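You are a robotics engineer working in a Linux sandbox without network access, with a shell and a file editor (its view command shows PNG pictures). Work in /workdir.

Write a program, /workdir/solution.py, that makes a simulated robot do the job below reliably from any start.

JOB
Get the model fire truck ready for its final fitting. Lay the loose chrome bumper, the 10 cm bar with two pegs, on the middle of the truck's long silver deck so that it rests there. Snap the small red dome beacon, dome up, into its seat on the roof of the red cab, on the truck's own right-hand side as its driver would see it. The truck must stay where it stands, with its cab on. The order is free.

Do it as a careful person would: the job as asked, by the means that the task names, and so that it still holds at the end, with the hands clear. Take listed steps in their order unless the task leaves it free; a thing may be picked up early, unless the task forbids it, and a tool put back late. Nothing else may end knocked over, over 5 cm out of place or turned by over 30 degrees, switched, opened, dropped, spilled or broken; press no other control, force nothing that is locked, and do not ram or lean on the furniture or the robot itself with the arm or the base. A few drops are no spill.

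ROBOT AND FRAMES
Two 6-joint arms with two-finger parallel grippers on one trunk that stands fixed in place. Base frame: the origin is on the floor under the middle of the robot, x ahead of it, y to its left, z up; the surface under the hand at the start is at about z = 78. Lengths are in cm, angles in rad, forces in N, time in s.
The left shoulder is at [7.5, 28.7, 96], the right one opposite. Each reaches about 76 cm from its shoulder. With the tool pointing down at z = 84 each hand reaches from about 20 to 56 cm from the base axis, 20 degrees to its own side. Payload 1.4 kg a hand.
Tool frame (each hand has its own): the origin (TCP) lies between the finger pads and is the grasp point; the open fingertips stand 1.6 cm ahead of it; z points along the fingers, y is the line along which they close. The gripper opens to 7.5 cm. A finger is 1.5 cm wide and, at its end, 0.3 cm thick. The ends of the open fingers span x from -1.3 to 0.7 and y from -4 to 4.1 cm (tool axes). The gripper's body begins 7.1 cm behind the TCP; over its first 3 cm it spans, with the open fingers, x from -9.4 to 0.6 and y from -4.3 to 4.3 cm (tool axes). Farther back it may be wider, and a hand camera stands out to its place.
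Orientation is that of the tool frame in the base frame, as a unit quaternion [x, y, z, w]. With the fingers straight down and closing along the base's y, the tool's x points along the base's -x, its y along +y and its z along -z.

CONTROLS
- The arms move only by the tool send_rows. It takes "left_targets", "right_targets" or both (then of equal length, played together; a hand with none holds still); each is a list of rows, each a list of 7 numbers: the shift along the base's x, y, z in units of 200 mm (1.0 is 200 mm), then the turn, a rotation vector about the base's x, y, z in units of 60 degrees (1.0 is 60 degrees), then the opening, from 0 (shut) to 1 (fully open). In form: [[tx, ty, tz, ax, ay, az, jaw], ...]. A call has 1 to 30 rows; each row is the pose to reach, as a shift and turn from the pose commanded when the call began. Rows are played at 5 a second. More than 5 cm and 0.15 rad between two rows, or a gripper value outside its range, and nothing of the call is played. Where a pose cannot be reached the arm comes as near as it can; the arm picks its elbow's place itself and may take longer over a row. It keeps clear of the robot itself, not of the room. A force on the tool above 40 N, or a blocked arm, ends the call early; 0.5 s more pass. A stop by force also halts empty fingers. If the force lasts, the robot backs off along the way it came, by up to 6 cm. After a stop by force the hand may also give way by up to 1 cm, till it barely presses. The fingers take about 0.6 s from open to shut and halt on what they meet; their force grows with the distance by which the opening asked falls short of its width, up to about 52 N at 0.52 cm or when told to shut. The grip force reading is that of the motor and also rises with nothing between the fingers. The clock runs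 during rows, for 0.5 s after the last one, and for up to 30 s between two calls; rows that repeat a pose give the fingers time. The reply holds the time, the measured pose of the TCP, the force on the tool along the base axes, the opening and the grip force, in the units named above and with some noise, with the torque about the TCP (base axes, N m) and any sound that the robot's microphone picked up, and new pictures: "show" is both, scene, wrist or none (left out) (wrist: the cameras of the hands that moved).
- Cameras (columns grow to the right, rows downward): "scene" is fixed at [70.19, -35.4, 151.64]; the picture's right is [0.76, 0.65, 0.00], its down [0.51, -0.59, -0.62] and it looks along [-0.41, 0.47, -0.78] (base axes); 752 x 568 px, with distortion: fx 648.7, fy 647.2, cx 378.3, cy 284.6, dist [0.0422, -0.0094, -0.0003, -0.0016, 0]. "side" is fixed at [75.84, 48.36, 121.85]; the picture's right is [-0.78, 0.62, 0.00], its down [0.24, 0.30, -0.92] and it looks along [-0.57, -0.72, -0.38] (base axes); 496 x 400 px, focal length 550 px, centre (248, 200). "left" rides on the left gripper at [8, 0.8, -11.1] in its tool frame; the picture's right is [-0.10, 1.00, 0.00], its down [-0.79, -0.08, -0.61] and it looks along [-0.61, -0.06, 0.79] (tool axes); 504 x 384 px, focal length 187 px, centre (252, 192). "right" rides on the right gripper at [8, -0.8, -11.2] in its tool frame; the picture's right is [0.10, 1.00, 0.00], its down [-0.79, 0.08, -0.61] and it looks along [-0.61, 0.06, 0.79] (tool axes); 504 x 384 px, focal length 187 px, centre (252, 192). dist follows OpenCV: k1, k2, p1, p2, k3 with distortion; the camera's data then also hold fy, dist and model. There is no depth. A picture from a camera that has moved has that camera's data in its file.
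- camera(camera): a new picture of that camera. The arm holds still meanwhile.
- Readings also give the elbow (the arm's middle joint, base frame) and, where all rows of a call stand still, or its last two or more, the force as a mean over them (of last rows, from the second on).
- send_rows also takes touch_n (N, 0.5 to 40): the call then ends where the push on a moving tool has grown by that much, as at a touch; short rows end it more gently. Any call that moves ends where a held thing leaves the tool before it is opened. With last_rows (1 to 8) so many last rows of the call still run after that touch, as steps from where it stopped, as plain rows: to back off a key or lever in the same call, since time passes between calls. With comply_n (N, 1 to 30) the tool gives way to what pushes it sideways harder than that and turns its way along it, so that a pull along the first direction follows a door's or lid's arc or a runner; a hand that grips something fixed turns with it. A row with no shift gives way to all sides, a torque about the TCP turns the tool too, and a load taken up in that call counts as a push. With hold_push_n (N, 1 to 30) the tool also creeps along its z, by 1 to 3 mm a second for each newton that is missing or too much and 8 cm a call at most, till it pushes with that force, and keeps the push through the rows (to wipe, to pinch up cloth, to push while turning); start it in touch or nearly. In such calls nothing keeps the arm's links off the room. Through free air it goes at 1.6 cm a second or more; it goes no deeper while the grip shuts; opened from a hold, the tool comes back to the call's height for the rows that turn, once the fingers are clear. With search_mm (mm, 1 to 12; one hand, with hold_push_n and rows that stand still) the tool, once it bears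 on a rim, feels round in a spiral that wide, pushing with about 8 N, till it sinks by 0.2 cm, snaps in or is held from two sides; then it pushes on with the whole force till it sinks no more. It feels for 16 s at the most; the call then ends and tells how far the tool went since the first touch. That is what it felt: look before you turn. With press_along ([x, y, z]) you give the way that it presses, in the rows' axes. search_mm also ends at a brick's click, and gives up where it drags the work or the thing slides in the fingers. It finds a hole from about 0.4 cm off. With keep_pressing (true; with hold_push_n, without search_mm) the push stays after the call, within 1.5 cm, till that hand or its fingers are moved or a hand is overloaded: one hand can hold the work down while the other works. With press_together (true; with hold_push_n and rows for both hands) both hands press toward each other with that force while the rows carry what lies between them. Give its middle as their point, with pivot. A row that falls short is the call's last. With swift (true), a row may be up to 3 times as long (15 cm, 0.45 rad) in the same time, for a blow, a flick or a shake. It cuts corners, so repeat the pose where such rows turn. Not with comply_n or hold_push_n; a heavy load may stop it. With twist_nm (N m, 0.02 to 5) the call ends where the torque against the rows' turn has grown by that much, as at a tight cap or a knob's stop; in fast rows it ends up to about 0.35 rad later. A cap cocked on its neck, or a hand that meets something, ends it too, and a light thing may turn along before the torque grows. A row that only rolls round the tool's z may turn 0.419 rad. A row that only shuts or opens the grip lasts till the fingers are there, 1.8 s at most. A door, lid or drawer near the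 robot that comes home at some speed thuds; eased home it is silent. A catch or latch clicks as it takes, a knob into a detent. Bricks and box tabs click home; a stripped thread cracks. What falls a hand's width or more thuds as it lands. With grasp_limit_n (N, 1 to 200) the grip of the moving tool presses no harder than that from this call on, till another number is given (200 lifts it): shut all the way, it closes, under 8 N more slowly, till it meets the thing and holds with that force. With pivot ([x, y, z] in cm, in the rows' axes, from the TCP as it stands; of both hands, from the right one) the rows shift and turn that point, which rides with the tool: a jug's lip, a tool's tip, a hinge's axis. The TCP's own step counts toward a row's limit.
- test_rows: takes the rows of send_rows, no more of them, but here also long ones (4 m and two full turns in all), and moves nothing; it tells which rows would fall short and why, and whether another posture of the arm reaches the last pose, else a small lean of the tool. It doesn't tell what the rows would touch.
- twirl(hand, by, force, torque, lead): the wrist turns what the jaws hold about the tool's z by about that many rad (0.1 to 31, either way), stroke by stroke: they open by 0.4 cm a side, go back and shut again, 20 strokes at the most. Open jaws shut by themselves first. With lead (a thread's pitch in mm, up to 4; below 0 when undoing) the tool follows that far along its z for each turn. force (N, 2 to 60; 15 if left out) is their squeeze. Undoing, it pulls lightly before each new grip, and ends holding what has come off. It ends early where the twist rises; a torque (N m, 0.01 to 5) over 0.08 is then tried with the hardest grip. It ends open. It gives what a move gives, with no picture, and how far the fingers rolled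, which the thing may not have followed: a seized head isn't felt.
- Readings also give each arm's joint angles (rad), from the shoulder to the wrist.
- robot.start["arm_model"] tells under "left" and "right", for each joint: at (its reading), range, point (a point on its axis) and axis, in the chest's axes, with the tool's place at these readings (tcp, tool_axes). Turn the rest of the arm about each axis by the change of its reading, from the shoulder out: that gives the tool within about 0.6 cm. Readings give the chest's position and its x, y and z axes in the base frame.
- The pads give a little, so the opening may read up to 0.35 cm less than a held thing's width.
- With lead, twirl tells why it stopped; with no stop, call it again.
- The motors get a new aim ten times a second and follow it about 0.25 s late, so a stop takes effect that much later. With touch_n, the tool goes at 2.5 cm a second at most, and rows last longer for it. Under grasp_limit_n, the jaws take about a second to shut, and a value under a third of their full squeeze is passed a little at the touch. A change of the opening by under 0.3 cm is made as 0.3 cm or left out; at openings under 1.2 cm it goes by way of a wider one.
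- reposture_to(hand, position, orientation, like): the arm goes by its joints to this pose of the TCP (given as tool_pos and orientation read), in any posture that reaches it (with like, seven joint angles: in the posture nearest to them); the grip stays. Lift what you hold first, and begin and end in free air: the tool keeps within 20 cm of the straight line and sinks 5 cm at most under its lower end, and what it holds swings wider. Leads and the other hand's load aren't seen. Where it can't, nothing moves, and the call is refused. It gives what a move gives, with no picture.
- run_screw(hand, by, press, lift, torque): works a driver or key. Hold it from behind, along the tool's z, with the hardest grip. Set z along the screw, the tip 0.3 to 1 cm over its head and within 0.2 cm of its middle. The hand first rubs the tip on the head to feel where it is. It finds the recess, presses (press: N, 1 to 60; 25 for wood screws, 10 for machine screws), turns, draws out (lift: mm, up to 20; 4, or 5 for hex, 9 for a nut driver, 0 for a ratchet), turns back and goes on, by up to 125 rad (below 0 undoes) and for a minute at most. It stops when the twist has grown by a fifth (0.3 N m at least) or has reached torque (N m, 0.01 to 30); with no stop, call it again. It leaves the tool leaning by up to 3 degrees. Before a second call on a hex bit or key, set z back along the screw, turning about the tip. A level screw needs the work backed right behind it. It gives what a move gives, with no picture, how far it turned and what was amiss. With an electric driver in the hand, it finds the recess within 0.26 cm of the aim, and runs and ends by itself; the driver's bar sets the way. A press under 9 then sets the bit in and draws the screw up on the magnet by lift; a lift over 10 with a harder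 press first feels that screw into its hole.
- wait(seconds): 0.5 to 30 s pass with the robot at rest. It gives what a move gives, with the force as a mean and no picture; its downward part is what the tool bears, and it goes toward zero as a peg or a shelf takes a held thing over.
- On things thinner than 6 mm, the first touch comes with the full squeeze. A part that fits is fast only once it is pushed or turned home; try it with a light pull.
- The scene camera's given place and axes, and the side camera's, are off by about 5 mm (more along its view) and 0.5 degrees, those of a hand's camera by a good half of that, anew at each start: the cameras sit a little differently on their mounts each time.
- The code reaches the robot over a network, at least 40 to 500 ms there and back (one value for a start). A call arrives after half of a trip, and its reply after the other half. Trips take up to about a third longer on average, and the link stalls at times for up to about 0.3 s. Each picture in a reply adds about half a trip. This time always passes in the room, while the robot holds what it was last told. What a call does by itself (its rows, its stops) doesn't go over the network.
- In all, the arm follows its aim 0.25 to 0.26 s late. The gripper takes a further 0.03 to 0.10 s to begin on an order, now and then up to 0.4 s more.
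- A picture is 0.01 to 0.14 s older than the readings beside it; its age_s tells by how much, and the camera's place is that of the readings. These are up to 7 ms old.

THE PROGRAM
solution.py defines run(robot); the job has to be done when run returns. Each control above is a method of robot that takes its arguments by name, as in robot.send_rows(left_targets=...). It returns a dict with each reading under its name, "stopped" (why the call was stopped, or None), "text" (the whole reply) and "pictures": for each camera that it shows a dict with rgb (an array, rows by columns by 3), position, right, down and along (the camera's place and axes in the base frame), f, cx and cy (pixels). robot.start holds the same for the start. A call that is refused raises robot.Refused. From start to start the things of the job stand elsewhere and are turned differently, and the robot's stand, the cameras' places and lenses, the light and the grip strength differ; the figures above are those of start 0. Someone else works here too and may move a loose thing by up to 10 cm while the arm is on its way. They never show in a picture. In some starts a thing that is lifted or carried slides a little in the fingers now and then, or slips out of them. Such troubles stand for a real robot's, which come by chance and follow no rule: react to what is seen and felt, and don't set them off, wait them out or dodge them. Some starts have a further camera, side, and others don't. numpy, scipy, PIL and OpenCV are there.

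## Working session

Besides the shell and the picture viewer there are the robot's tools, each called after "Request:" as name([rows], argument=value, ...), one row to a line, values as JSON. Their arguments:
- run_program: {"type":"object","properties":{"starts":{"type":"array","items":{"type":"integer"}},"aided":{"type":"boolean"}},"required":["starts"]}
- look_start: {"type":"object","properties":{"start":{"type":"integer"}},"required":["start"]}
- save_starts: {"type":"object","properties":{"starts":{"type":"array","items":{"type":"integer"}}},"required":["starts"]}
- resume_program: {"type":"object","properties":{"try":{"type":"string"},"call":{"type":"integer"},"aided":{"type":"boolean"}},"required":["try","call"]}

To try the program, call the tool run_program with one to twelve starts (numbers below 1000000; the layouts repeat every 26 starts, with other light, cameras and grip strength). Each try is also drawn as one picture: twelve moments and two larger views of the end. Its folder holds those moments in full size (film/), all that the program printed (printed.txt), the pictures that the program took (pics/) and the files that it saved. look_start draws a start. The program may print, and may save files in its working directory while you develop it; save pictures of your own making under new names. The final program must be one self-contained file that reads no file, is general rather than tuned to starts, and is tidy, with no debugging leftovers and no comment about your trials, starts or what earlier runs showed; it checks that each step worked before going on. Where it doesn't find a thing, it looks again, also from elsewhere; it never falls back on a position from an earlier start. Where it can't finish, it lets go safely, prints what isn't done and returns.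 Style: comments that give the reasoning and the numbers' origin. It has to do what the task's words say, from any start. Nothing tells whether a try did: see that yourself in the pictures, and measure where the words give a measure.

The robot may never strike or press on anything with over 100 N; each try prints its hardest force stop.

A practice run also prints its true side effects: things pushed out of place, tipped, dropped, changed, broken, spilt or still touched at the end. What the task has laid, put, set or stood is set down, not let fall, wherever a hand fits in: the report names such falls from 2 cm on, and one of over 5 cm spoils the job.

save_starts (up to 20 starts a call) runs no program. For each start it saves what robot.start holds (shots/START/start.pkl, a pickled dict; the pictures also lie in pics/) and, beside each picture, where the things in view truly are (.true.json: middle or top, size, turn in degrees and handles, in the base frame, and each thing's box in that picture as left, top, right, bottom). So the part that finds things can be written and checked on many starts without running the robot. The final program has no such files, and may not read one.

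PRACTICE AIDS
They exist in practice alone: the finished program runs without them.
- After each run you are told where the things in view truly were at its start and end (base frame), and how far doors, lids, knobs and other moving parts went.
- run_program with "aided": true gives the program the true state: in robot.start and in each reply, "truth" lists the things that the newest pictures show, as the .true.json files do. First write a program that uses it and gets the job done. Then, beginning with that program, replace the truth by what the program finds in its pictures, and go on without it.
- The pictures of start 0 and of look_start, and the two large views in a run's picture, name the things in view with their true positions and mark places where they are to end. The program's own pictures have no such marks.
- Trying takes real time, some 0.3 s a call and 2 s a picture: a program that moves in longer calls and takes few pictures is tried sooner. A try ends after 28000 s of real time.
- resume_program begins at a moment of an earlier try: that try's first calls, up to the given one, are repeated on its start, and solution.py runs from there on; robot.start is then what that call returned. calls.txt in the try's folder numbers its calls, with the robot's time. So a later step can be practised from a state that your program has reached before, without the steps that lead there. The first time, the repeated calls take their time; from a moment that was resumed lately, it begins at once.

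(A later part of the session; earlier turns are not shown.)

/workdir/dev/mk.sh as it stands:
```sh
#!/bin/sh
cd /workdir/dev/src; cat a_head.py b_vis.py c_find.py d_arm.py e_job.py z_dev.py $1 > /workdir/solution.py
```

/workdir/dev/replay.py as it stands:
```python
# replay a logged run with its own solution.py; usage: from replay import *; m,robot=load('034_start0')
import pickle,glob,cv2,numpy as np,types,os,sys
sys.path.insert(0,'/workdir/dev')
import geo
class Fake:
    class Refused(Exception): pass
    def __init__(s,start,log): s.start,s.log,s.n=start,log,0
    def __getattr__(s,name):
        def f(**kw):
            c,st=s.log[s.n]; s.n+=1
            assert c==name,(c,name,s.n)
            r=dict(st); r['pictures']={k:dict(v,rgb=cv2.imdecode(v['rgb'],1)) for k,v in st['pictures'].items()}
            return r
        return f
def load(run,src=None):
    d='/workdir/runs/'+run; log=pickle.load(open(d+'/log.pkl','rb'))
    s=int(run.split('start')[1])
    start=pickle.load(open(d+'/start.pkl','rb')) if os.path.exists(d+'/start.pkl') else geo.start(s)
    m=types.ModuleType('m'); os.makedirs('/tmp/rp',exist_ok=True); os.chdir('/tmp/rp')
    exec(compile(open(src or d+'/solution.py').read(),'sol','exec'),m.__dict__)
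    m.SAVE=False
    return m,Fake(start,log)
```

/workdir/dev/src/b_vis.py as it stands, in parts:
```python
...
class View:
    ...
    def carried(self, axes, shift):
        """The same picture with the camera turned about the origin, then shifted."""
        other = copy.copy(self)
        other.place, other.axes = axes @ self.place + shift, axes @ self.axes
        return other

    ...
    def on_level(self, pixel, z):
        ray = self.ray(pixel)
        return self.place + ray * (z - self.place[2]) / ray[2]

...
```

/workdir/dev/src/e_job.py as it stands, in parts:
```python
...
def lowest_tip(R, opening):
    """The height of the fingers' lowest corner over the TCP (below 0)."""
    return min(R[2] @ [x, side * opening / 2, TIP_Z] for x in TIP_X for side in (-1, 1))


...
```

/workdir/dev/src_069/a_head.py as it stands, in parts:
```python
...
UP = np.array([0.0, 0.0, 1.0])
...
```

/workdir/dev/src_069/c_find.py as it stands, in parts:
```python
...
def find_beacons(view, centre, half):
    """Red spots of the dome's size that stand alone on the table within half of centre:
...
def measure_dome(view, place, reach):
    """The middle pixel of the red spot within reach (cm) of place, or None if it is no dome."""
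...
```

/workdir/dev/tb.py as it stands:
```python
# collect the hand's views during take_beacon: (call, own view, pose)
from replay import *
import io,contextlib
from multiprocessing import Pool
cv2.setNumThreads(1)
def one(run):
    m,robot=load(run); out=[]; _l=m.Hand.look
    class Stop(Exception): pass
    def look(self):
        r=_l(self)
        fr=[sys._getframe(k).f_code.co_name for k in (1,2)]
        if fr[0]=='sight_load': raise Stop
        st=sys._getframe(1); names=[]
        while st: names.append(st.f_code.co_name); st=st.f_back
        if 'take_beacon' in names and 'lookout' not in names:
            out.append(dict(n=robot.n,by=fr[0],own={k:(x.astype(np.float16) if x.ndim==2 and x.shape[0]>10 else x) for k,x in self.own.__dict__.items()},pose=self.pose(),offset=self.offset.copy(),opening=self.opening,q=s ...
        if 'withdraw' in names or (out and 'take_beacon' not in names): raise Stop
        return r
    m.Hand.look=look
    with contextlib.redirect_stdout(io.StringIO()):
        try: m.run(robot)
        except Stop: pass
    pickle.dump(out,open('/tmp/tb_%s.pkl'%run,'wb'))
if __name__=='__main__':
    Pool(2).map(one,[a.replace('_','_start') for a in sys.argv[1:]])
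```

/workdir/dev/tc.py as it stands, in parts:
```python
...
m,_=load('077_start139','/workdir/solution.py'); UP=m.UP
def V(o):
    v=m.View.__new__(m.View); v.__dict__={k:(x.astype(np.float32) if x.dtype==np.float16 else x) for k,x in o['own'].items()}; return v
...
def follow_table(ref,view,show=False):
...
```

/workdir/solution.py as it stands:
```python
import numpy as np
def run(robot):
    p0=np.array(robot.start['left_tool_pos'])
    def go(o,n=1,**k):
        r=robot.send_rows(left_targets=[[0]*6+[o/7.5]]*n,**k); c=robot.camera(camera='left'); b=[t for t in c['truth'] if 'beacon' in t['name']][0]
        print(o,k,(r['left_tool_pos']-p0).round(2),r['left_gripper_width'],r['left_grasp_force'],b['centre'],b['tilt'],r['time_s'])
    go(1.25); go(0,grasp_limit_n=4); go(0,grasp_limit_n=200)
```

Request:
resume_program(try="077_start139", call=49, aided=true)

```text
start 139: the program ran to its end; ended at 86 s after 6 calls; force stops 1, the hardest at 40 N; side effects: truck is still touched; beacon is still touched; picture: runs/081_start139/film.png
truly, at the start (base frame, cm): chrome bumper middle [52.1, -12.0, 79.4], turned 139.0 degrees; truck deck top [40.2, -3.8, 83.8], turned -90.0 degrees; truck cab middle [40.0, 14.8, 83.8], turned -90.0 degrees; boom rest middle [40.0, 7.3, 85.1], turned -90.0 degrees; front left wheel middle [35.8, 12.5, 80.1], turned to -0.0 degrees (shut 0.0, open 360.0); front right wheel middle [44.2, 12.5, 80.1], turned to -0.0 degrees (shut 0.0, open 360.0); model fire truck middle [39.9, -2.9, 82.1], turned -90.0 degrees; roof beacon middle [52.0, 12.0, 78.6], turned -90.0 degrees; rear left wheel middle [36.5, -15.4, 80.1], turned to -0.0 degrees (shut 0.0, open 360.0); rear right wheel middle [43.4, -15.4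, 80.1], turned to -0.0 degrees (shut 0.0, open 360.0); wax tin middle [60.5, -43.0, 78.7], turned -90.0 degrees; dusting brush middle [55.7, -63.4, 78.5], turned -89.0 degrees; cement brush middle [59.5, -61.1, 78.3], turned -92.0 degrees; wide paint brush middle [63.0, -61.2, 78.4], turned -86.0 degrees
truly, at the end (base frame, cm): chrome bumper middle [52.1, -12.0, 79.4], turned 139.0 degrees; truck deck top [40.2, -4.0, 83.8], turned -90.0 degrees; truck cab middle [40.0, 14.6, 83.8], turned -90.0 degrees; roof beacon middle [52.2, 11.9, 78.7], turned -93.0 degrees; rear right wheel middle [43.4, -15.6, 80.1], turned to 5.6 degrees (shut 0.0, open 360.0); rear left wheel middle [36.5, -15.6, 80.1], turned to 5.6 degrees (shut 0.0, open 360.0); front right wheel middle [44.2, 12.3, 80.1], turned to 5.6 degrees (shut 0.0, open 360.0); model fire truck middle [39.9, -3.1, 82.1], turned -90.0 degrees; boom rest middle [40.0, 7.1, 85.1], turned -90.0 degrees; mirror stay middle [78.7, 20.0, 78.4], turned -90.0 degrees; mirror head middle [80.2, 18.0, 78.5], turned -90.0 degrees; ladder bracket middle [81.0, 7.6, 78.5], turned 129.0 degrees; mirror stay middle [81.7, 16.6, 78.5], turned -90.0 degrees; ladder bracket middle [81.3, 3.9, 78.5], turned -98.0 degrees; mirror stay middle [82.0, 19.6, 78.5], turned -90.0 degrees; ladder bracket middle [81.4, 1.6, 78.5], turned 63.0 degrees
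truly, parts that move: front left wheel turns from 0 (shut) to 360 (open) degrees: -0 at the start, -0 to -0 on the way, -0 at the end; front right wheel turns from 0 (shut) to 360 (open) degrees: -0 at the start, -0 to 5.6 on the way, 5.6 at the end; rear left wheel turns from 0 (shut) to 360 (open) degrees: -0 at the start, -0 to 5.6 on the way, 5.6 at the end; rear right wheel turns from 0 (shut) to 360 (open) degrees: -0 at the start, -0 to 5.6 on the way, 5.6 at the end
1.25 {} [ 0.08 -0.09 -0.12] 1.2 0.0 [52.0, 12.0, 78.6] 0 83.3
0 {'grasp_limit_n': 4} [ 0.16 -0.12  0.13] 0.62 28.8 [52.2, 11.9, 78.7] 0 84.6
0 {'grasp_limit_n': 200} [ 0.15 -0.12  0.12] 0.62 29.4 [52.2, 11.9, 78.7] 0 85.6
```

```bash
cd /workdir/dev; ./mk.sh; python3 tb.py 064_110 061_110 064_121 061_106 069_132 064_106 >/dev/null 2>&1; cat > tf.py <<'EOF'
from tc import *
L=lambda r:pickle.load(open('/tmp/tb_%s.pkl'%r.replace('_','_start'),'rb'))
for r,t in (('077_139','078_139'),('078_139','078_139'),('064_120','078_120'),('078_120','078_120'),('064_110','078_110'),('061_110','078_110'),('078_110','078_110'),('064_121','078_121'),('061_106','078_106'),('064_106','078_106')):
    O,T=L(r),L(t); k=max(i for i,o in enumerate(O) if o['by']=='error'); o=O[k]; out=[]
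    for tt in [x for x in T if x['by']=='feel'][1:]:
        p,R=tt['pose']; p=p+UP*(78+.16-p[2]-m.lowest_tip(R,2.8)); ref=V(tt).carried(R,p)
        v=V(o).carried(*o['pose'][::-1]); own=V(o)
        # bring the frames together through the dome
        d0=ref.on_level(m.measure_dome(ref,min([b[1] for b in m.find_beacons(ref,np.array([12,-2.8,78]),3)],key=lambda x:0),1),78.8)
        d1=v.on_level(m.measure_dome(v,m.find_beacons(v,np.array([12,-2.8,78]),3)[0][1],1),78.8)
        v=v.carried(np.eye(3),d0-d1)
        f=v
        for it in range(3):
            f,g,n=follow_table(ref,f)
        R=f.axes@own.axes.T; p=f.place-R@own.place
        d=f.on_level(m.measure_dome(f,d0,1),78.8)
        out.append('h %.2f x %.2f y %.2f (%d)'%(p[2]+m.lowest_tip(R,.75)-78,*(R.T@(d-p))[:2],g))
    p,R=o['pose']; print(r,'believed %.2f'%(p[2]+m.lowest_tip(R,.75)-78),out,'roll %.1f'%np.degrees(R[2,1]))
EOF
python3 tf.py
```

```text
077_139 believed 0.67 ['h 0.68 x 0.39 y 0.03 (157)', 'h 0.69 x 0.39 y 0.03 (151)'] roll -0.3
078_139 believed 0.63 ['h 0.58 x 0.45 y -0.08 (158)', 'h 0.58 x 0.45 y -0.08 (156)'] roll 0.2Traceback (most recent call last):
  File "/workdir/dev/tf.py", line 9, in <module>
    d0=ref.on_level(m.measure_dome(ref,min([b[1] for b in m.find_beacons(ref,np.array([12,-2.8,78]),3)],key=lambda x:0),1),78.8)
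                                       ~~~^^^^^^^^^^^^^^^^^^^^^^^^^^^^^^^^^^^^^^^^^^^^^^^^^^^^^^^^^^^^^^^^^^^^^^^^^^^^^
ValueError: min() iterable argument is empty
```

```bash
cd /workdir/dev; ls; ls src; wc -l src/*; cat mk.sh; cat src/a_head.py
```

```text
__pycache__
_x.py
a.txt
b.txt
b1.py
b10.py
b11.py
b2.py
b3.py
b4.py
b5.py
b6.py
b7.py
b8.py
b9.py
bv_052_start17.pkl
bv_052_start7.pkl
bviews.pkl
c1.py
cams2_005_start0_left.pkl
cams2_015_start5_left.pkl
cams2_030_start5_left.pkl
cams2_032_start9_left.pkl
cams2_032_start9_right.pkl
cams_004_start0.pkl
cams_005_start0.pkl
core.py
core_old.py
cov.py
crop.py
d1.py
e1.py
e10.py
e11.py
e12.py
e13.py
e14.py
e15.py
e16.py
e2.py
e3.py
e4.py
e5.py
e6.py
e7.py
e8.py
e9.py
f1.py
f2.py
ft.pkl
g1.py
geo.py
h1.py
h2.py
h_a.pkl
h_b.pkl
hs.pkl
j1.py
j2.py
j3.py
j4.py
j5.py
j6.py
j7.py
k1.py
k2.py
k3.py
kin.py
l1.py
l2.py
l3.py
l4.py
l5.py
l5.txt
l6.py
l7.py
lg.py
lg2.py
list.py
look.pkl
m.png
m1.png
m2.png
mk.sh
mont.py
mv.py
mviews
o0.png
o1.png
o1.py
o2.png
o2.py
o3.py
o4.py
o5.py
o6.py
o7.py
o8.py
ortho.pkl
ortho2.pkl
p1.py
poses.py
r1.py
r2.py
r3.py
r4.py
r5.py
r6.py
r7.py
rep.sh
rep2.sh
replay.py
roof.pkl
rs.sh
s1.py
sh.py
sh2.py
src
src_034
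src_042
src_052
src_061
src_066
src_069
t1.py
t10.py
t11.py
t2.py
t3.py
t4.py
t5.py
t6.py
t7.py
t8.py
t9.py
tb.py
tc.py
td.py
te.py
tf.py
x1.py
x2.py
x3.py
x4.py
x5.py
x6.py
x7.py
x8.py
x9.py
xlib.py
y1.py
y10.py
y11.py
y12.py
y13.py
y14.py
y15.py
y16.py
y2.py
y3.py
y3b.py
y4.py
y5.py
y6.py
y7.py
y8.py
y9.py
z1.py
zoom.py
a_head.py
b_vis.py
c_find.py
d_arm.py
e_job.py
z_dev.py
   75 src/a_head.py
  266 src/b_vis.py
  100 src/c_find.py
  321 src/d_arm.py
  622 src/e_job.py
   49 src/z_dev.py
 1433 total
#!/bin/sh
cd /workdir/dev/src; cat a_head.py b_vis.py c_find.py d_arm.py e_job.py z_dev.py $1 > /workdir/solution.py
"""Lay the chrome bumper on the fire truck's deck and snap the beacon into the cab's roof.

The arms' readings are off by millimetres and degrees, so the hand cameras measure each hand
against the truck itself. All places are in cm in the truck's frame: the origin on the floor
under the cab's middle, y the way the truck drives, x to its driver's right, z up.
"""
import collections
import copy
import itertools
import re

import cv2
import numpy as np
from scipy.spatial.transform import Rotation

UP = np.array([0.0, 0.0, 1.0])
TABLE = 78.0

# The truck's measures, taken from pictures of the model.
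DECK_Z, DECK_HALF, DECK_REAR, DECK_FRONT, DECK_PLATE = 83.8, 4.83, -39.2, -7.35, 0.2
LEDGE_X, LEDGE_Z, LEDGE_REAR = -4.57, 84.7, -27.6  # a step along the deck's left side
STEP_X = -2.4                                      # its inner edge
DECK_MIDDLE = np.array([0.2, -18.6, DECK_Z])       # of the free stretch beside that step
SEAT = np.array([2.40, 0.56, 87.32])               # the front boss on the roof's right side
SEAT_SLOPE = np.array([0.24, 0.0, 1.0])            # the normal of the roof there
# The roof is a convex cap: rings of (height, half width, y where the round front begins, front).
ROOF_RINGS, ROOF_REAR = ((86.5, 3.89, 1.9, 3.92), (87.15, 3.28, 1.7, 3.4), (87.5, 1.5, 0.5, 1.8)), -4.45
TRUCK_BOXES = np.array([
    [[-4.0, -4.5, TABLE], [4.0, 4.2, 87.5]],       # cab
    [[-5.0, -7.4, TABLE], [5.0, 5.6, 84.0]],       # bonnet and mudguards
    [[-5.0, -40.4, TABLE], [5.0, -7.3, DECK_Z]],   # body
    [[-4.6, -27.7, TABLE], [-2.4, -7.3, LEDGE_Z]],  # step
    [[-2.1, -10.5, TABLE], [2.1, -7.0, 86.5]]])    # boom rest

# The bumper in its own frame: the origin under the bar's middle, x the way the pegs point.
BAR_HEIGHT, BAR_WIDTH, BAR_HALF = 0.95, 1.55, 4.8
STRIP_HALF = np.array([0.54, 2.85])                # the cream strip on top of the bar
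PEG_Y, PEG_Z, PEG_END = 1.2, 0.4, 2.75

# The beacon: a red dome on a chrome rim with a peg below; heights above the peg's end.
DOME_WIDTH, DOME_Z = 0.75, 0.8

# A finger's outline as its hand's camera sees it: (tool x, thickness outward from the pad, tool z).
FINGER = np.array([[-2.78, 0, -1.5], [-0.46, 0, 1.6], [0.59, 0, 1.6], [0.59, 0.29, 1.6],
                   [0.66, 0.74, -1.16], [0.66, 1.3, -2.5]])
FULL_OPEN = 7.5


class Trouble(Exception):
    """A step did not work; the text says which."""


def turn(vector):
    return Rotation.from_rotvec(vector).as_matrix()


def square(axes):
    """The nearest exact rotation; rounding errors would otherwise grow from fit to fit."""
    return Rotation.from_matrix(axes).as_matrix()


def turn_between(start, end):
    return Rotation.from_matrix(end @ start.T).as_rotvec()


def attitude(yaw, pitch=0.0, roll=0.0):
    """Tool axes from degrees. All zero: fingers down, closing along y, the camera on the -x side.
    Pitch leans the fingers away from the camera, roll leans them along their closing line."""
    return Rotation.from_euler("ZYX", [yaw, -pitch, roll], degrees=True).as_matrix() @ np.diag([-1, 1, -1])


def length(vectors):
    return np.linalg.norm(vectors, axis=-1)
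```

```bash
cd /workdir/dev; cat src/e_job.py
```

```text
# ---------------------------------------------------------------- the job

ROOF_MIDDLE = np.array([0.0, 0.0, 87.0])
TABLE_MIDDLE = np.array([8.0, -15.0, TABLE])  # of the part that the hands can reach
HOLD_DOWN = np.array([0.5, -27.0, DECK_Z])  # just ahead of the rear axle, so that all wheels bear
HOVER = 4.5         # the height from which a hand has its last wide look, 2 cm over the bumper's lamps
BAR_HOVER = 6.5     # from here the fingers hide none of the bumper
TOUCH_GAP = 0.16    # the fingertips' outline stays this far above what they rest on
GIVE = 0.06         # pressed on it, they read about this much lower than they are
DOME_GRIP_Z = 0.72  # ... over the peg's end: under 0.6 they clip the rim, over 0.85 they pinch the round top
DOME_STRADDLE = 2.8
TIP_MIDDLE = np.mean(TIP_X)
# The beacon snaps in only within some 3 degrees of upright, and may sit crooked in the fingers: by up
# to 20 degrees about their closing line, less the other way. This honeycomb covers all of that.
TILTS = 5 * np.array([(ahead + aside % 2 / 2, 0.87 * aside) for aside in range(-2, 3) for ahead in range(-4, 5)])

# The ways to take the bumper: the hand's yaw from the pegs' direction (degrees), where in the bumper's
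# frame the fingers go, and their opening as they come down. They go across the bar, between the pegs
# or at the strip's nearer end, or else round both pegs.
Grip = collections.namedtuple("Grip", "yaw at straddle cost")
GRIPS = [Grip(-90, (-0.15, 0, 0), 2.8, 0), Grip(90, (-0.15, 0, 0), 2.8, 0),
         Grip(-90, (-0.1, 2.4, 0), 2.8, 10), Grip(90, (-0.1, -2.4, 0), 2.8, 10),
         Grip(0, (2.0, 0, 0), 3.9, 8), Grip(180, (2.0, 0, 0), 3.9, 8)]
# A part in a hand: its middle and balls round it in the tool's frame, the tool's axes for setting
# it down, and the joints with which it was taken.
Load = collections.namedtuple("Load", "middle balls axes taken")


def note(*words):
    pass


def lowest_tip(R, opening):
    """The height of the fingers' lowest corner over the TCP (below 0)."""
    return min(R[2] @ [x, side * opening / 2, TIP_Z] for x in TIP_X for side in (-1, 1))


def over(place, R, grip_x, height, opening):
    """The TCP's place that puts the point grip_x of the fingers' end edge straight above place,
    with their lowest corner at that height over it."""
    p = place - R @ [grip_x, 0, TIP_Z]
    return np.r_[p[:2], place[2] + height - lowest_tip(R, opening)]


def cheapest(choices, rate):
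    """Of the choices, each a cost followed by the arguments of rate, the one that costs least
    once rate's cost is added; or None."""
    best = np.inf, None
    for cost, *choice in sorted(choices):
        if cost < best[0]:
            best = min(best, (cost + rate(*choice), *choice), key=lambda rated: rated[0])
    return best if best[0] < np.inf else None


def standing_cost(hand, place, R, grip_x, opening, elbow):
    """What it costs to stand at place: coming near the truck, and bending the elbow less than
    the given angle (rad). A stretched arm jumps by millimetres whenever it is told anything."""
    p = over(place, R, grip_x, 0, opening)
    gap = min(hand.clearance(p + z * UP, R, opening, table=False) for z in (0, 2, HOVER))
    q = hand.solve(p, R, 0.06) if gap > 0.3 else None
    return np.inf if q is None else 30 * max(0, 1.6 - gap) + 100 * max(0, elbow - q[2])


def home_in(hand, aim, measure, tolerance, tries, openings=None):
    """Slide in again and again, correcting the aim, till the error that measure() gives (cm, in
    the truck's frame) passes tolerance(error). Gives the aim and whether it passed."""
    for count in range(tries):
        hand.slide_in(aim, openings=openings)
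        error = measure()
        note("  home_in", error)
        if tolerance(error):
            return aim, True
        # Later errors are mostly chance, which should not be followed in full.
        aim = hand.moved(aim, error * (0.85 if count < 1 or length(error) > 0.6 else 0.5 if count < 4 else 0.3))
    return aim, False


def feel(hand, aim, level):
    """From aim, go down till the fingers meet a surface near that level. The camera gives its
    height only to some millimetres, and a grip needs it to one.
    Gives the aim at which they just touch; the hand is left pressing with about 6 N."""
    def height():
        p, R = hand.pose()
        return p[2] + lowest_tip(R, hand.opening) + GIVE - TOUCH_GAP - level

    start = height()
    for below in (0.9, 1.4, 1.9):
        hand.slide_in(hand.moved(aim, -(start + below) * UP), max(1, start + below))
        found = height()
        note("touch", hand, below, found)
        if found + below > 0.7:  # held up by more than friction could
            hand.offset = hand.offset - found * UP
            return hand.moved(aim, (found - start) * UP)
    raise Trouble("the fingers don't meet the surface")


def let_go(hand):
    """Open slowly and only as far as needed, and draw the fingers up."""
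    width = hand.read("gripper_width")
    hand.send([hand.aim] * 5, np.linspace(width, width + 1.4, 5))
    hand.load = None
    hand.rise(4)


class Search:
    """The odds of where the seat's hole lies, as the camera sees it, and of how crooked the beacon
    sits in the fingers. Places are the dome's, counted from where it should be over the seat."""

    def __init__(self, sight, reachable):
        self.along = sight * [1, 1, 0] / length(sight[:2])
        self.across = np.cross(UP, self.along)
        leans = -np.radians(TILTS) @ [self.across, self.along]  # each sets one tilt upright
        possible = [not lean.any() or reachable(lean) for lean in leans]
        self.tilts, self.leans = TILTS[possible], leans[possible]
        self.grid = level_grid(np.zeros(3), 0.72, 0.03)
        self.untried = np.ones((len(self.leans), *self.grid.shape[:2]))
        self.levels = [0.0]

    def sunk(self, at):
        """Whether a tap ended deeper than the others by about half of the peg's 0.2 cm."""
        return at @ SEAT_SLOPE < np.median(self.levels) - 0.1

    def tilt_odds(self):
        """Fingers that are too low, as the taps' level shows, clip the rim and tilt it backward."""
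        likeliest = np.clip(40 * (np.median(self.levels) - 0.02), -9, 0), 0
        return 1 / (1 + length((self.tilts - likeliest) / (6, 2.5)) ** 2)

    def rockings(self, lean):
        """The peg enters from up to 12 degrees off."""
        off = length(self.leans - lean)
        odds = self.tilt_odds() * np.exp(-0.5 * (off / 0.12) ** 2) * np.where(off == 0, 9, 1)
        return [self.leans[k] - lean for k in np.argsort(-odds) if off[k] < 0.21]

    def after_miss(self, at, lean):
        """Take in a tap that missed, and give the place and the lean for the next."""
        self.levels.append(at @ SEAT_SLOPE)
        tilts = (lean - self.leans)[:, None, None]
        pegs = at - DOME_Z * np.cross(tilts, UP)
        self.untried *= 1 - 0.5 * np.exp(-0.5 * (np.hypot(length(tilts) / 0.07, length((self.grid - pegs)[..., :2]) / 0.045)) ** 2)
        # The camera is least sure along its view, which drops 1 in 1.6; the taps' level shows that error.
        beyond = np.clip(-1.6 * np.median(self.levels), -0.6, 0.6)
        off = self.grid - beyond * self.along
        far = np.hypot(off @ self.along / (0.1 + 0.2 * abs(beyond)), off @ self.across / 0.07)
        odds = self.untried * (np.exp(-0.5 * far ** 2) + 0.03 * np.exp(-0.5 * (far / 2.5) ** 2))
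        odds = np.array([cv2.GaussianBlur(places, (0, 0), 1.7) for places in odds])
        # A new lean spoils the next tap's aim, so it has to be worth that.
        odds *= self.tilt_odds()[:, None, None] * np.where(length(tilts) == 0, 1.5, 1)
        k, *cell = np.unravel_index(odds.argmax(), odds.shape)
        return self.grid[tuple(cell)], self.leans[k]


class Job:
    def __init__(self, robot):
        self.link = Link(robot)
        self.left, self.right = self.hands = [Hand(self.link, side) for side in ("left", "right")]
        self.fixed = [name for name in ("scene", "side") if name in robot.start["pictures"]]
        self.first_views = [View(robot.start["pictures"][side]) for side in ("left", "right")]
        self.tried = []  # each grip on the bumper so far: the hand, its yaw and the bumper's place

    # -------- finding the way about

    def survey(self):
        """Fold both arms back, which frees the view, and find the truck."""
        for hand in self.hands:
            hand.follow(hand.between([hand.joints(), hand.parking()]), FULL_OPEN)
        # The fixed cameras' places are the better known; the hands' first pictures are the reserve.
        for view in itertools.chain((self.link.view(name) for name in self.fixed[::-1] * 2), self.first_views):
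            _, origin, yaw = find_truck(view)
            fitted = self.align_fixed(view.inside(turn(UP * yaw), origin))
            if fitted is not None:
                axes = view.axes @ fitted.axes.T
                frame = turn(UP * np.arctan2(axes[1, 0], axes[0, 0]))
                roof = view.on_level(fitted.project(ROOF_MIDDLE), ROOF_MIDDLE[2])
                for hand in self.hands:
                    hand.frame, hand.origin = frame, roof - ROOF_MIDDLE
                note("truck", hand.origin, np.degrees(np.arctan2(axes[1, 0], axes[0, 0])))
                return
        raise Trouble("the truck is not to be seen")

    @staticmethod
    def align_fixed(view):
        # The truck may be some cm and degrees off, the camera's own tilt only about 0.5 degrees.
        return align_with_truck(view, ROOF_MIDDLE, np.array([1.5, 1.5, 0.4, 0.008, 0.008, 0.06]))

    def views(self):
        """New pictures in the truck's frame, one after the other: first of the fixed cameras, then
        of each hand from above the truck."""
        for name in self.fixed:
            view = self.link.view(name).inside(self.left.frame, self.left.origin)
            yield self.align_fixed(view) or view
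        for hand, place in ((self.left, SEAT), (self.right, DECK_MIDDLE)):
            view = self.lookout(hand, place)
            hand.travel(hand.parking())
            yield view

    @staticmethod
    def lookout(hand, place):
        """Look down on the truck and on place from above, and take the hand's bearings anew."""
        # From over the cab slantwise back, or from over the deck's middle: both ends are in view.
        y, yaw = (0, -40) if place[1] > -8 or hand.side == "left" else (-22, 0)
        for x, z in ((3, 94), (0, 96), (-4, 94)):
            p = np.array([x, y, z])
            choices = (hand.solve(p, attitude(yaw, pitch), 0.12) for pitch in range(5, 41, 5))
            q = next((q for q in choices if q is not None and q[2] > 0.7), None)
            if q is not None:
                hand.travel(q, FULL_OPEN)
                hand.mount = np.eye(3), np.zeros(3)
                hand.look()
                if hand.sight_fingers(afresh=True):
                    view = hand.sight_truck(afresh=True)
                    note("lookout", hand, view is not None)
                    if view is not None:
                        return view
        raise Trouble(f"the {hand.side} hand's camera can't make out the truck")

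    def withdraw(self):
        """Take both hands away from the truck, with what they hold."""
        for hand in self.hands:
            if hand.opening == 0 and (not hand.holds() or hand.load is None):
                let_go(hand)
            if np.abs(hand.joints() - hand.parking()).max() > 0.2:
                hand.rise(3)
                hand.travel(hand.parking())

    def put_back(self):
        """Set what a hand still holds down where it was taken."""
        for hand in self.hands:
            if hand.holds():
                above = hand.moved(hand.load.taken, 1.5 * UP)
                hand.travel(hand.moved(above, 2 * UP))
                hand.slide_in(above)
                hand.slide_in(hand.load.taken)
                let_go(hand)

    def persist(self, step, tries):
        """Try a step till it works; gives whether it did."""
        for _ in range(tries):
            try:
                self.withdraw()
                step()
                return True
            except Trouble as trouble:
                print(f"{step.__name__}: {trouble}")
                note("TROUBLE", step.__name__, str(trouble), self.left, _truth("chrome bumper"))
        return False

    # -------- the bumper

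    @staticmethod
    def sight_bumper(view, near, reach, doubt):
        """The bumper's place and yaw within reach of near, or None. The camera's height over the
        surface may be off by doubt (cm), which at a grazing angle changes the strip's size."""
        score, place, yaw = max((find_bumper(view, near, reach, near[2] + z) for z in {-doubt, 0, doubt, 2 * doubt}),
                                key=lambda found: found[0])
        found = measure_bumper(view, place, yaw, [0.5, 0.5, 0.05 + doubt / 2]) if score > 0.25 else None
        note("sight bumper", score, place, found)
        return found and (view.on_level(view.project(found[0] + BAR_HEIGHT * UP), near[2] + BAR_HEIGHT) - BAR_HEIGHT * UP, found[1])

    def seek_bumper(self):
        for view in self.views():
            found = self.sight_bumper(view, DECK_MIDDLE, 21, 0) or self.sight_bumper(view, TABLE_MIDDLE, 34, 0)
            if found:
                return found
        raise Trouble("the bumper is not to be seen")

    @staticmethod
    def is_laid(place, yaw):
        """Whether the bumper lies in the deck's middle, clear of the step and of the edge."""
        reach = BAR_HALF * abs(np.sin(yaw)) + BAR_WIDTH / 2
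        return length(place - DECK_MIDDLE) < 2.8 and STEP_X - 0.3 < place[0] - reach and place[0] + reach < DECK_HALF

    @staticmethod
    def plan_deck(hand, grip, pitch):
        """The hand's attitude that lays the bumper along the deck, or None."""
        for yaw in sorted((grip.yaw, grip.yaw - 180), key=lambda yaw: -np.cos(np.radians(yaw - hand.bearing(DECK_MIDDLE)))):
            if standing_cost(hand, DECK_MIDDLE + 0.8 * UP, attitude(yaw, pitch), TIP_MIDDLE, 1.5, 0) < np.inf:
                return attitude(yaw, pitch)
        return None

    def plan_bumper(self, hand, place, yaw):
        """The most upright way to take the bumper that also reaches the deck: (cost, grip, skew, pitch,
        roll). Skewed fingers turn it as they close; rolled ones lift a pad off it, which costs most."""
        def rate(grip, skew, pitch, roll):
            R = attitude(np.degrees(yaw) + grip.yaw + skew, pitch, roll)
            at = place + turn(UP * yaw) @ grip.at + 0.8 * UP * over_deck(place)  # touching the deck is allowed
            cost = standing_cost(hand, at, R, TIP_MIDDLE, grip.straddle, 0.8)
            return cost if cost == np.inf or self.plan_deck(hand, grip, pitch) is not None else np.inf

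        # What has failed with the bumper at this place is likely to fail again.
        failed = [grip_yaw for by, grip_yaw, at in self.tried if by is hand and length(at - place) < 1]
        return cheapest([(grip.cost + 20 * failed.count(grip.yaw) + 1.5 * abs(skew) + abs(pitch) + 2.5 * abs(roll), grip, skew, pitch, roll)
< truncated lines 292-326 >
...is out of reach")
        _, grip, skew, pitch, roll = plan
        self.tried.append((hand, grip.yaw, place.copy()))

        def goal(R, height):
            return over(place + turn(UP * yaw) @ grip.at, R, TIP_MIDDLE, height, grip.straddle)

        R = attitude(np.degrees(yaw) + grip.yaw + skew, pitch, roll)
        self.hover_over_bumper(hand, hand.reach(goal(R, 0), R), grip.straddle, place, yaw)

        def error(height):
            # Low down, the camera grazes the strip or the fingers hide it; the last place then holds.
            found = measure_bumper(hand.look(), place, yaw, [0.15, 0.15, 0.15])
            note("  track bumper", found)
            if found:
                place[:2] = found[0][:2]
            p, now = hand.pose()
            return goal(now, height) - p

        aim = hand.leant(hand.joints(), UP * turn_between(hand.pose()[1], R)[2], np.zeros(3))
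        aim = hand.moved(aim, goal(R, 1.9) - hand.pose()[0])
        aim, _ = home_in(hand, aim, lambda: error(1.9), lambda e: length(e[:2]) < 0.2 and abs(e[2]) < 0.4, 8)
        # The fingers stay lightly on the table, which keeps them at the low bar's height.
        aim = hand.moved(feel(hand, aim, place[2]), -0.3 * UP)
        aim, _ = home_in(hand, aim, lambda: error(0) * [1, 1, 0], lambda e: length(e) < 0.3, 6)
        p, R = hand.pose()
        # Closing lines it up with the pads and centres it between them.
        axes = attitude(grip.yaw, pitch).T
        bar = R.T @ (place - p) * [1, 0, 1]
        hand.set_opening(0, 3)
        note("closed bumper", hand.read("gripper_width"), bar)
        if hand.holds():
            # The whole of it, pegs included, is to lie in the deck's middle.
            balls = [(*(bar + axes @ ball), 1) for ball in ((0, -4, 1), (0, 0, 1), (0, 4, 1), (1.8, -1, 1), (1.8, 1, 1))]
            hand.load = Load(bar + axes[:, 0] * (PEG_END - BAR_WIDTH / 2) / 2, balls, self.plan_deck(hand, grip, pitch), aim)
            hand.rise(1)
            hand.draw_out()
            hand.look()
            note("lifted bumper", hand.read("gripper_width"))
        if not hand.holds():
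            raise Trouble("the bumper is not in the fingers")
        return hand

    def lay_bumper(self):
        hand = next((hand for hand in self.hands if hand.holds()), None)
        if hand is None:
            found = self.seek_bumper()
            if self.is_laid(*found):
                return
            hand = self.take_bumper(*found)
        R = hand.load.axes
        goal = DECK_MIDDLE + [0.3, 0, 1.2] - R @ hand.load.middle  # a little away from the step
        aim = hand.reach(goal, R)
        hand.travel(hand.moved(aim, 1.5 * UP))
        hand.look()
        note("carried", hand.read("gripper_width"), hand)
        note("over deck", hand.sight_truck(afresh=False) is not None, hand)
        aim, _ = home_in(hand, aim, lambda: goal - hand.pose()[0], lambda e: length(e) < 0.3, 4)
        # The fingertips stood on the table with it, so they meet the deck together.
        hand.press(feel(hand, aim, DECK_Z), 0)
        hand.rise(0.25)  # fingers that open while they bear on the deck would roll the truck
        note("down bumper", hand.read("gripper_width"))
        let_go(hand)
        self.withdraw()
        found = self.seek_bumper()
        note("final", found)
        if not self.is_laid(*found):
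            raise Trouble("the bumper doesn't lie in the deck's middle")

    # -------- the beacon

    def seek_beacon(self):
        for view in self.views():
            found = find_beacons(view, TABLE_MIDDLE, 34)
            note("seek beacon", found[:2])
            if found and found[0][0] > 0.13:
                return found[0][1]
        raise Trouble("the beacon is not to be seen")

    @staticmethod
    def dome_grip_x(pitch):
        """A leaning pad reaches lowest at one corner, so the dome is taken nearer to that."""
        return np.clip(0.15 + pitch / 70, -0.2, 0.45)

    @staticmethod
    def plan_seat(hand, pitch):
        """Best is the view from the front left, with the roof and the deck beside the fingers."""
        for yaw in sorted(range(-120, 121, 10), key=lambda yaw: abs(yaw + 29)):
            R = attitude(yaw, pitch)
            q = hand.solve(over(SEAT, R, 0.2, 0, 1), R, 0.1)
            if q is not None and q[2] > 0.8:
                return R
        return None

    def plan_beacon(self, hand, dome):
        """The most upright way to take the beacon that also reaches the seat: (cost, yaw, pitch). The
        pads must stand plumb, since the dome lines up with them, and the less the hand turns
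        afterwards the better."""
        pitches = [pitch for pitch in range(-15, 46, 3) if self.plan_seat(hand, pitch) is not None]
        return cheapest(
            [(abs(pitch - 6) + 3 * max(0, pitch - 30) + abs(yaw + 30) / 8, yaw, pitch) for pitch in pitches for yaw in range(-180, 180, 5)],
            lambda yaw, pitch: standing_cost(hand, dome - DOME_Z * UP, attitude(yaw, pitch), self.dome_grip_x(pitch), DOME_STRADDLE, 1.1))

    def hold_truck(self, hand):
        """The seat lies ahead of the front axle, and the push that snaps the beacon in would about
        tip the truck. A few newtons on the deck prevent that, and keep it from rolling."""
        self.lookout(hand, HOLD_DOWN)
        yaw = hand.bearing(HOLD_DOWN)
        plan = cheapest([(pitch, pitch) for pitch in range(0, 31, 5)], lambda pitch: standing_cost(
            hand, HOLD_DOWN + 2 * UP, attitude(yaw, pitch), TIP_MIDDLE, 1.5, 1.1))
        if plan is None:
            raise Trouble("the deck is out of reach")
        R = attitude(yaw, plan[1])
        aim = hand.reach(over(HOLD_DOWN, R, TIP_MIDDLE, 1.5, 1.5), R)
        hand.travel(hand.moved(aim, 1.5 * UP), 1.5)
        hand.slide_in(aim)
        feel(hand, aim, DECK_Z)

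    def take_beacon(self, hand, dome):
        found = find_beacons(self.lookout(hand, dome), dome, 12)
        if found and found[0][0] > 0.13:
            dome = found[0][1]
        for _ in range(4):  # till it is found where it was expected
            plan = self.plan_beacon(hand, dome)
            note("plan", hand.side, plan, dome)
            if plan is None:
                raise Trouble("the beacon is out of reach")
            R, grip_x = attitude(*plan[1:]), self.dome_grip_x(plan[2])
            hand.travel(hand.moved(hand.reach(over(dome - DOME_Z * UP, R, grip_x, 0, DOME_STRADDLE), R), HOVER * UP), DOME_STRADDLE)
            found = find_beacons(hand.look(), dome, 12)
            note("hover", found[:2], hand)
            if not found or found[0][0] < 0.2:
                raise Trouble("the beacon is not where it was")
            was, dome = dome, found[0][1]
            if length(dome - was) < 1.5:
                break

        def error(height, touching=None):
            nonlocal dome
            view = hand.look()
            if touching and (fitted := align_with_table(view, touching)):
                heights.append(hand.offset[2] + fitted.place[2] - view.place[2])
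                hand.offset[2] = np.median(heights)
            hand.sight_fingers(afresh=False)
            view = hand.placed()
            pixel = measure_dome(view, dome, 1.0)
            if pixel is None:
                raise Trouble("the beacon is not where it was")
            dome = view.on_level(pixel, TABLE + DOME_Z)
            p, now = hand.pose()
            return over(dome - DOME_Z * UP, now, grip_x, height, DOME_WIDTH) - p

        aim = hand.moved(hand.joints(), error(2.0))
        aim, _ = home_in(hand, aim, lambda: error(2.0), lambda e: length(e[:2]) < 0.25 and abs(e[2]) < 0.4, 6)
        # The give varies by a millimetre, so the height is counted from a picture taken at the touch.
        aim = hand.moved(feel(hand, aim, TABLE), (DOME_GRIP_Z - TOUCH_GAP) * UP)
        touching, heights = hand.look().carried(np.eye(3), GIVE * UP), [hand.offset[2]]
        sags = []

        def centred(e):
            # A hand that has come to rest lower than usual springs back up as soon as it closes.
            sags.append(hand.lag()[2])
            return (len(sags) > 4 and sags[-1] < np.median(sags) + 0.03
                    and abs(e @ R[:, 1]) < 0.04 and abs(e[2]) < 0.06 and length(e[:2]) < 0.1)

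        for grip_z in DOME_GRIP_Z - np.array([0, 0.05, 0.1]):
            aim, there = home_in(hand, aim, lambda: error(grip_z, touching), centred, 90, (2.6, 1.6))
            if not there:
                raise Trouble("the fingers won't centre on the beacon")
            p, now = hand.pose()
            held = now.T @ (dome - p) * [1, 0, 1]
            note("before close", hand, held, len(sags), len(heights) - 1, np.percentile(heights[1:] or [9], [10, 50, 90]) - heights[0])
            hand.set_opening(0, 1)
            hand.look()
            note("closed", hand, hand.read("gripper_width"), hand.pose()[0] - p)
            if not hand.holds() or hand.read("gripper_width") > 0.55 or grip_z < DOME_GRIP_Z - 0.07:
                break
            # Narrower than the dome's 0.6: it is pinched by its round top and would squirt out.
            hand.set_opening(1.6, 1)
        if hand.holds():
            hand.load = Load(held, [], self.plan_seat(hand, plan[2]), aim)
            hand.rise(3)
            self.sight_load(hand)
            note("lifted", hand, hand.read("gripper_width"), hand.load.middle)
        if not hand.holds():
            raise Trouble("the beacon is not in the fingers")

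    @staticmethod
    def sight_load(hand):
        """See where the dome sits between the pads, taking its height there as known."""
        hand.look()
        pixel = measure_dome(hand.own, hand.load.middle, 0.6)
        if pixel is not None:
            up, ray = hand.load.axes[2], hand.own.ray(pixel)
            hand.load = hand.load._replace(middle=hand.own.place + ray * ((hand.load.middle - hand.own.place) @ up) / (ray @ up))

    def find_hole(self, hand, aim, dome_error):
        """Tap round the seat, starting from aim. Whenever the peg sinks in, yield the hand's aim and
        the further leans that may set the beacon upright, the likeliest first.

        The hole leaves about 0.5 mm of play and has no lead-in, and sliding the peg only drags the
        loose cab along. Each tap lands a millimetre off by chance, and the camera tells where."""
        search = Search(SEAT - hand.placed().place, lambda lean: hand.leant(aim, lean, hand.load.middle)[2] > 0.5)
        wanted, lean = np.zeros(3), np.zeros(3)
        for count in range(300):
            leaning = hand.leant(aim, lean, hand.load.middle)
            hand.slide_in(leaning, 1.5)
            hand.press(leaning, 4)
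            at, level = -dome_error(), hand.reading()[0][2]
            note("tap", count, at, at @ SEAT_SLOPE, np.degrees(lean[:2]).round(), hand, hand.read("gripper_width"))
            if self.link.snapped or search.sunk(at):
                yield leaning, search.rockings(lean)
            # Straight up before anything else: the peg may have caught in the hole's mouth.
            hand.press(leaning, 0)
            for height in (1.3, 1.6, 1.9, 2.2):
                hand.send(hand.between([hand.aim, hand.moved(leaning, height * UP)]))
                if hand.reading()[0][2] > level + 0.5:
                    break
            # This is a light pull, too. The snap isn't always heard; then the loose cab comes along.
            gain = -dome_error()[2] - at[2]
            note("  pull", height, hand.reading()[0][2] - level, gain)
            if gain < 0.2:
                self.link.snapped = True
                hand.press(leaning, 9)
                yield leaning, [np.zeros(3)]
            miss = (wanted - at) * [1, 1, 0]
            likeliest, lean = search.after_miss(at, lean)
            aim = hand.moved(aim, likeliest - wanted + miss * (0.7 if length(miss) > 0.25 else 0.4))
            wanted = likeliest

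    def snap_in(self, hand, aim, leans):
        """With the peg in the hole, push, and rock till the beacon is upright enough to take."""
        peg = hand.load.middle - DOME_Z * hand.load.axes[2]
        for lean in leans:
            leaning = hand.leant(aim, lean, peg)
            if not self.link.snapped:
                hand.press(leaning, 9)
                hand.look()
                note("rock", np.degrees(lean[:2]).round(), hand, self.link.snapped)
            if self.link.snapped:
                # A strained grip can lever it out again unless the push lasts till the fingers are off.
                hand.set_opening(2.0)
                hand.look()
                note("opened", hand, self.link.snapped)
                if self.link.snapped:
                    hand.load = None
                    hand.press(leaning, 0)
                    return True
                hand.set_opening(0)
        return False

    def seat_beacon(self):
        if self.link.snapped:
            return
        hand = self.left
        dome = None if hand.holds() else self.seek_beacon()
        self.hold_truck(self.right)
        if dome is not None:
            self.take_beacon(hand, dome)
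        R, target = hand.load.axes, SEAT + DOME_Z * UP
        hand.travel(hand.moved(hand.reach(target - R @ hand.load.middle, R), 2.5 * UP))
        hand.look()
        note("over seat", hand.sight_truck(afresh=False) is not None, hand, hand.read("gripper_width"), measure_dome(hand.own, hand.load.middle, 0.6), hand.own.project(hand.load.middle))

        def error(height=0.0):
            for _ in range(3):
                hand.look()
                if not hand.holds():
                    raise Trouble("the beacon is not in the fingers")
                if hand.sight_truck(afresh=False) is not None:
                    p, now = hand.pose()
                    return target + height * UP - (p + now @ hand.load.middle)
            raise Trouble("the roof can't be made out")

        aim, _ = home_in(hand, hand.reach(target + 0.6 * UP - R @ hand.load.middle, R), lambda: error(0.6),
                         lambda e: length(e[:2]) < 0.15 and abs(e[2]) < 0.15, 8)
        if not any(self.snap_in(hand, *sunk) for sunk in self.find_hole(hand, hand.moved(aim, -0.85 * UP), error)):
            raise Trouble("the beacon doesn't snap in")
        hand.rise(3)
        hand.look()
        note("released", hand, self.link.snapped)
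        if not self.link.snapped:
            raise Trouble("the beacon came out again")


def run(robot):
    job = Job(robot)
    try:
        job.survey()
    except Trouble as trouble:
        print("Not done: the beacon and the bumper, as", trouble)
        return
    for step, what in ((job.seat_beacon, "the beacon is not in its seat"), (job.lay_bumper, "the bumper is not on the deck")):
        if not job.persist(step, 5):
            print("Not done:", what)
            job.persist(job.put_back, 2)
    job.persist(job.withdraw, 2)
```

```bash
cd /workdir/dev; sed -n 288,330p src/e_job.py
```

```text
        # What has failed with the bumper at this place is likely to fail again.
        failed = [grip_yaw for by, grip_yaw, at in self.tried if by is hand and length(at - place) < 1]
        return cheapest([(grip.cost + 20 * failed.count(grip.yaw) + 1.5 * abs(skew) + abs(pitch) + 2.5 * abs(roll), grip, skew, pitch, roll)
                         for grip in GRIPS for skew in (-10, 0, 10) for pitch in range(-20, 41, 4)
                         for roll in (range(-12, 13, 4) if grip.yaw % 180 else [0])], rate)

    def hover_over_bumper(self, hand, goal, opening, place, yaw):
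        """Take the hand above the joints of goal, see that the bumper is still at place, and correct
        the hand's pose by it. Gleams or the truck may hide the strip from one point of view."""
        ahead = hand.true(*hand.forward(goal))[1][:, 0] * [-1, -1, 0]
        stands = [hand.moved(goal, (BAR_HOVER + up) * UP + by * ahead) for up in (0, 4) for by in (0, 4, 8)]
        strip = place + np.array([(x, y, BAR_HEIGHT) for x in (-1, 1) for y in (-3, 3)]) @ turn(UP * yaw).T
        free = [q for q in stands if not hand.own.carried(*hand.true(*hand.forward(q))[::-1]).behind_truck(strip, 0).any()]
        for q in free[:3]:
            hand.travel(q, opening)
            found = self.sight_bumper(hand.look(), place, 12, 0.5)
            if found:
                if length(found[0] - place) > 2.5 or np.cos(found[1] - yaw) < np.cos(0.15):
                    raise Trouble("the bumper has been moved")
                hand.offset = hand.offset + place - found[0]
                hand.twist = turn(UP * (yaw - found[1])) @ hand.twist
                return
        if free:
            raise Trouble("the bumper is not where it was")
        hand.travel(stands[0], opening)  # the truck that hides it has to serve as the landmark
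        hand.look()
        hand.sight_truck(afresh=False)

    def take_bumper(self, place, yaw):
        plans = [(plan[0] + 5 * (hand is self.left), hand) for hand in self.hands if (plan := self.plan_bumper(hand, place, yaw))]
        if not plans:
            raise Trouble("the bumper is out of reach")
        hand = min(plans, key=lambda plan: plan[0])[1]
        place, yaw = self.sight_bumper(self.lookout(hand, place), place, 12, 0) or (place, yaw)
        plan = self.plan_bumper(hand, place, yaw)
        note("plan", hand.side, plan)
        if plan is None:
            raise Trouble("the bumper is out of reach")
        _, grip, skew, pitch, roll = plan
        self.tried.append((hand, grip.yaw, place.copy()))

        def goal(R, height):
```

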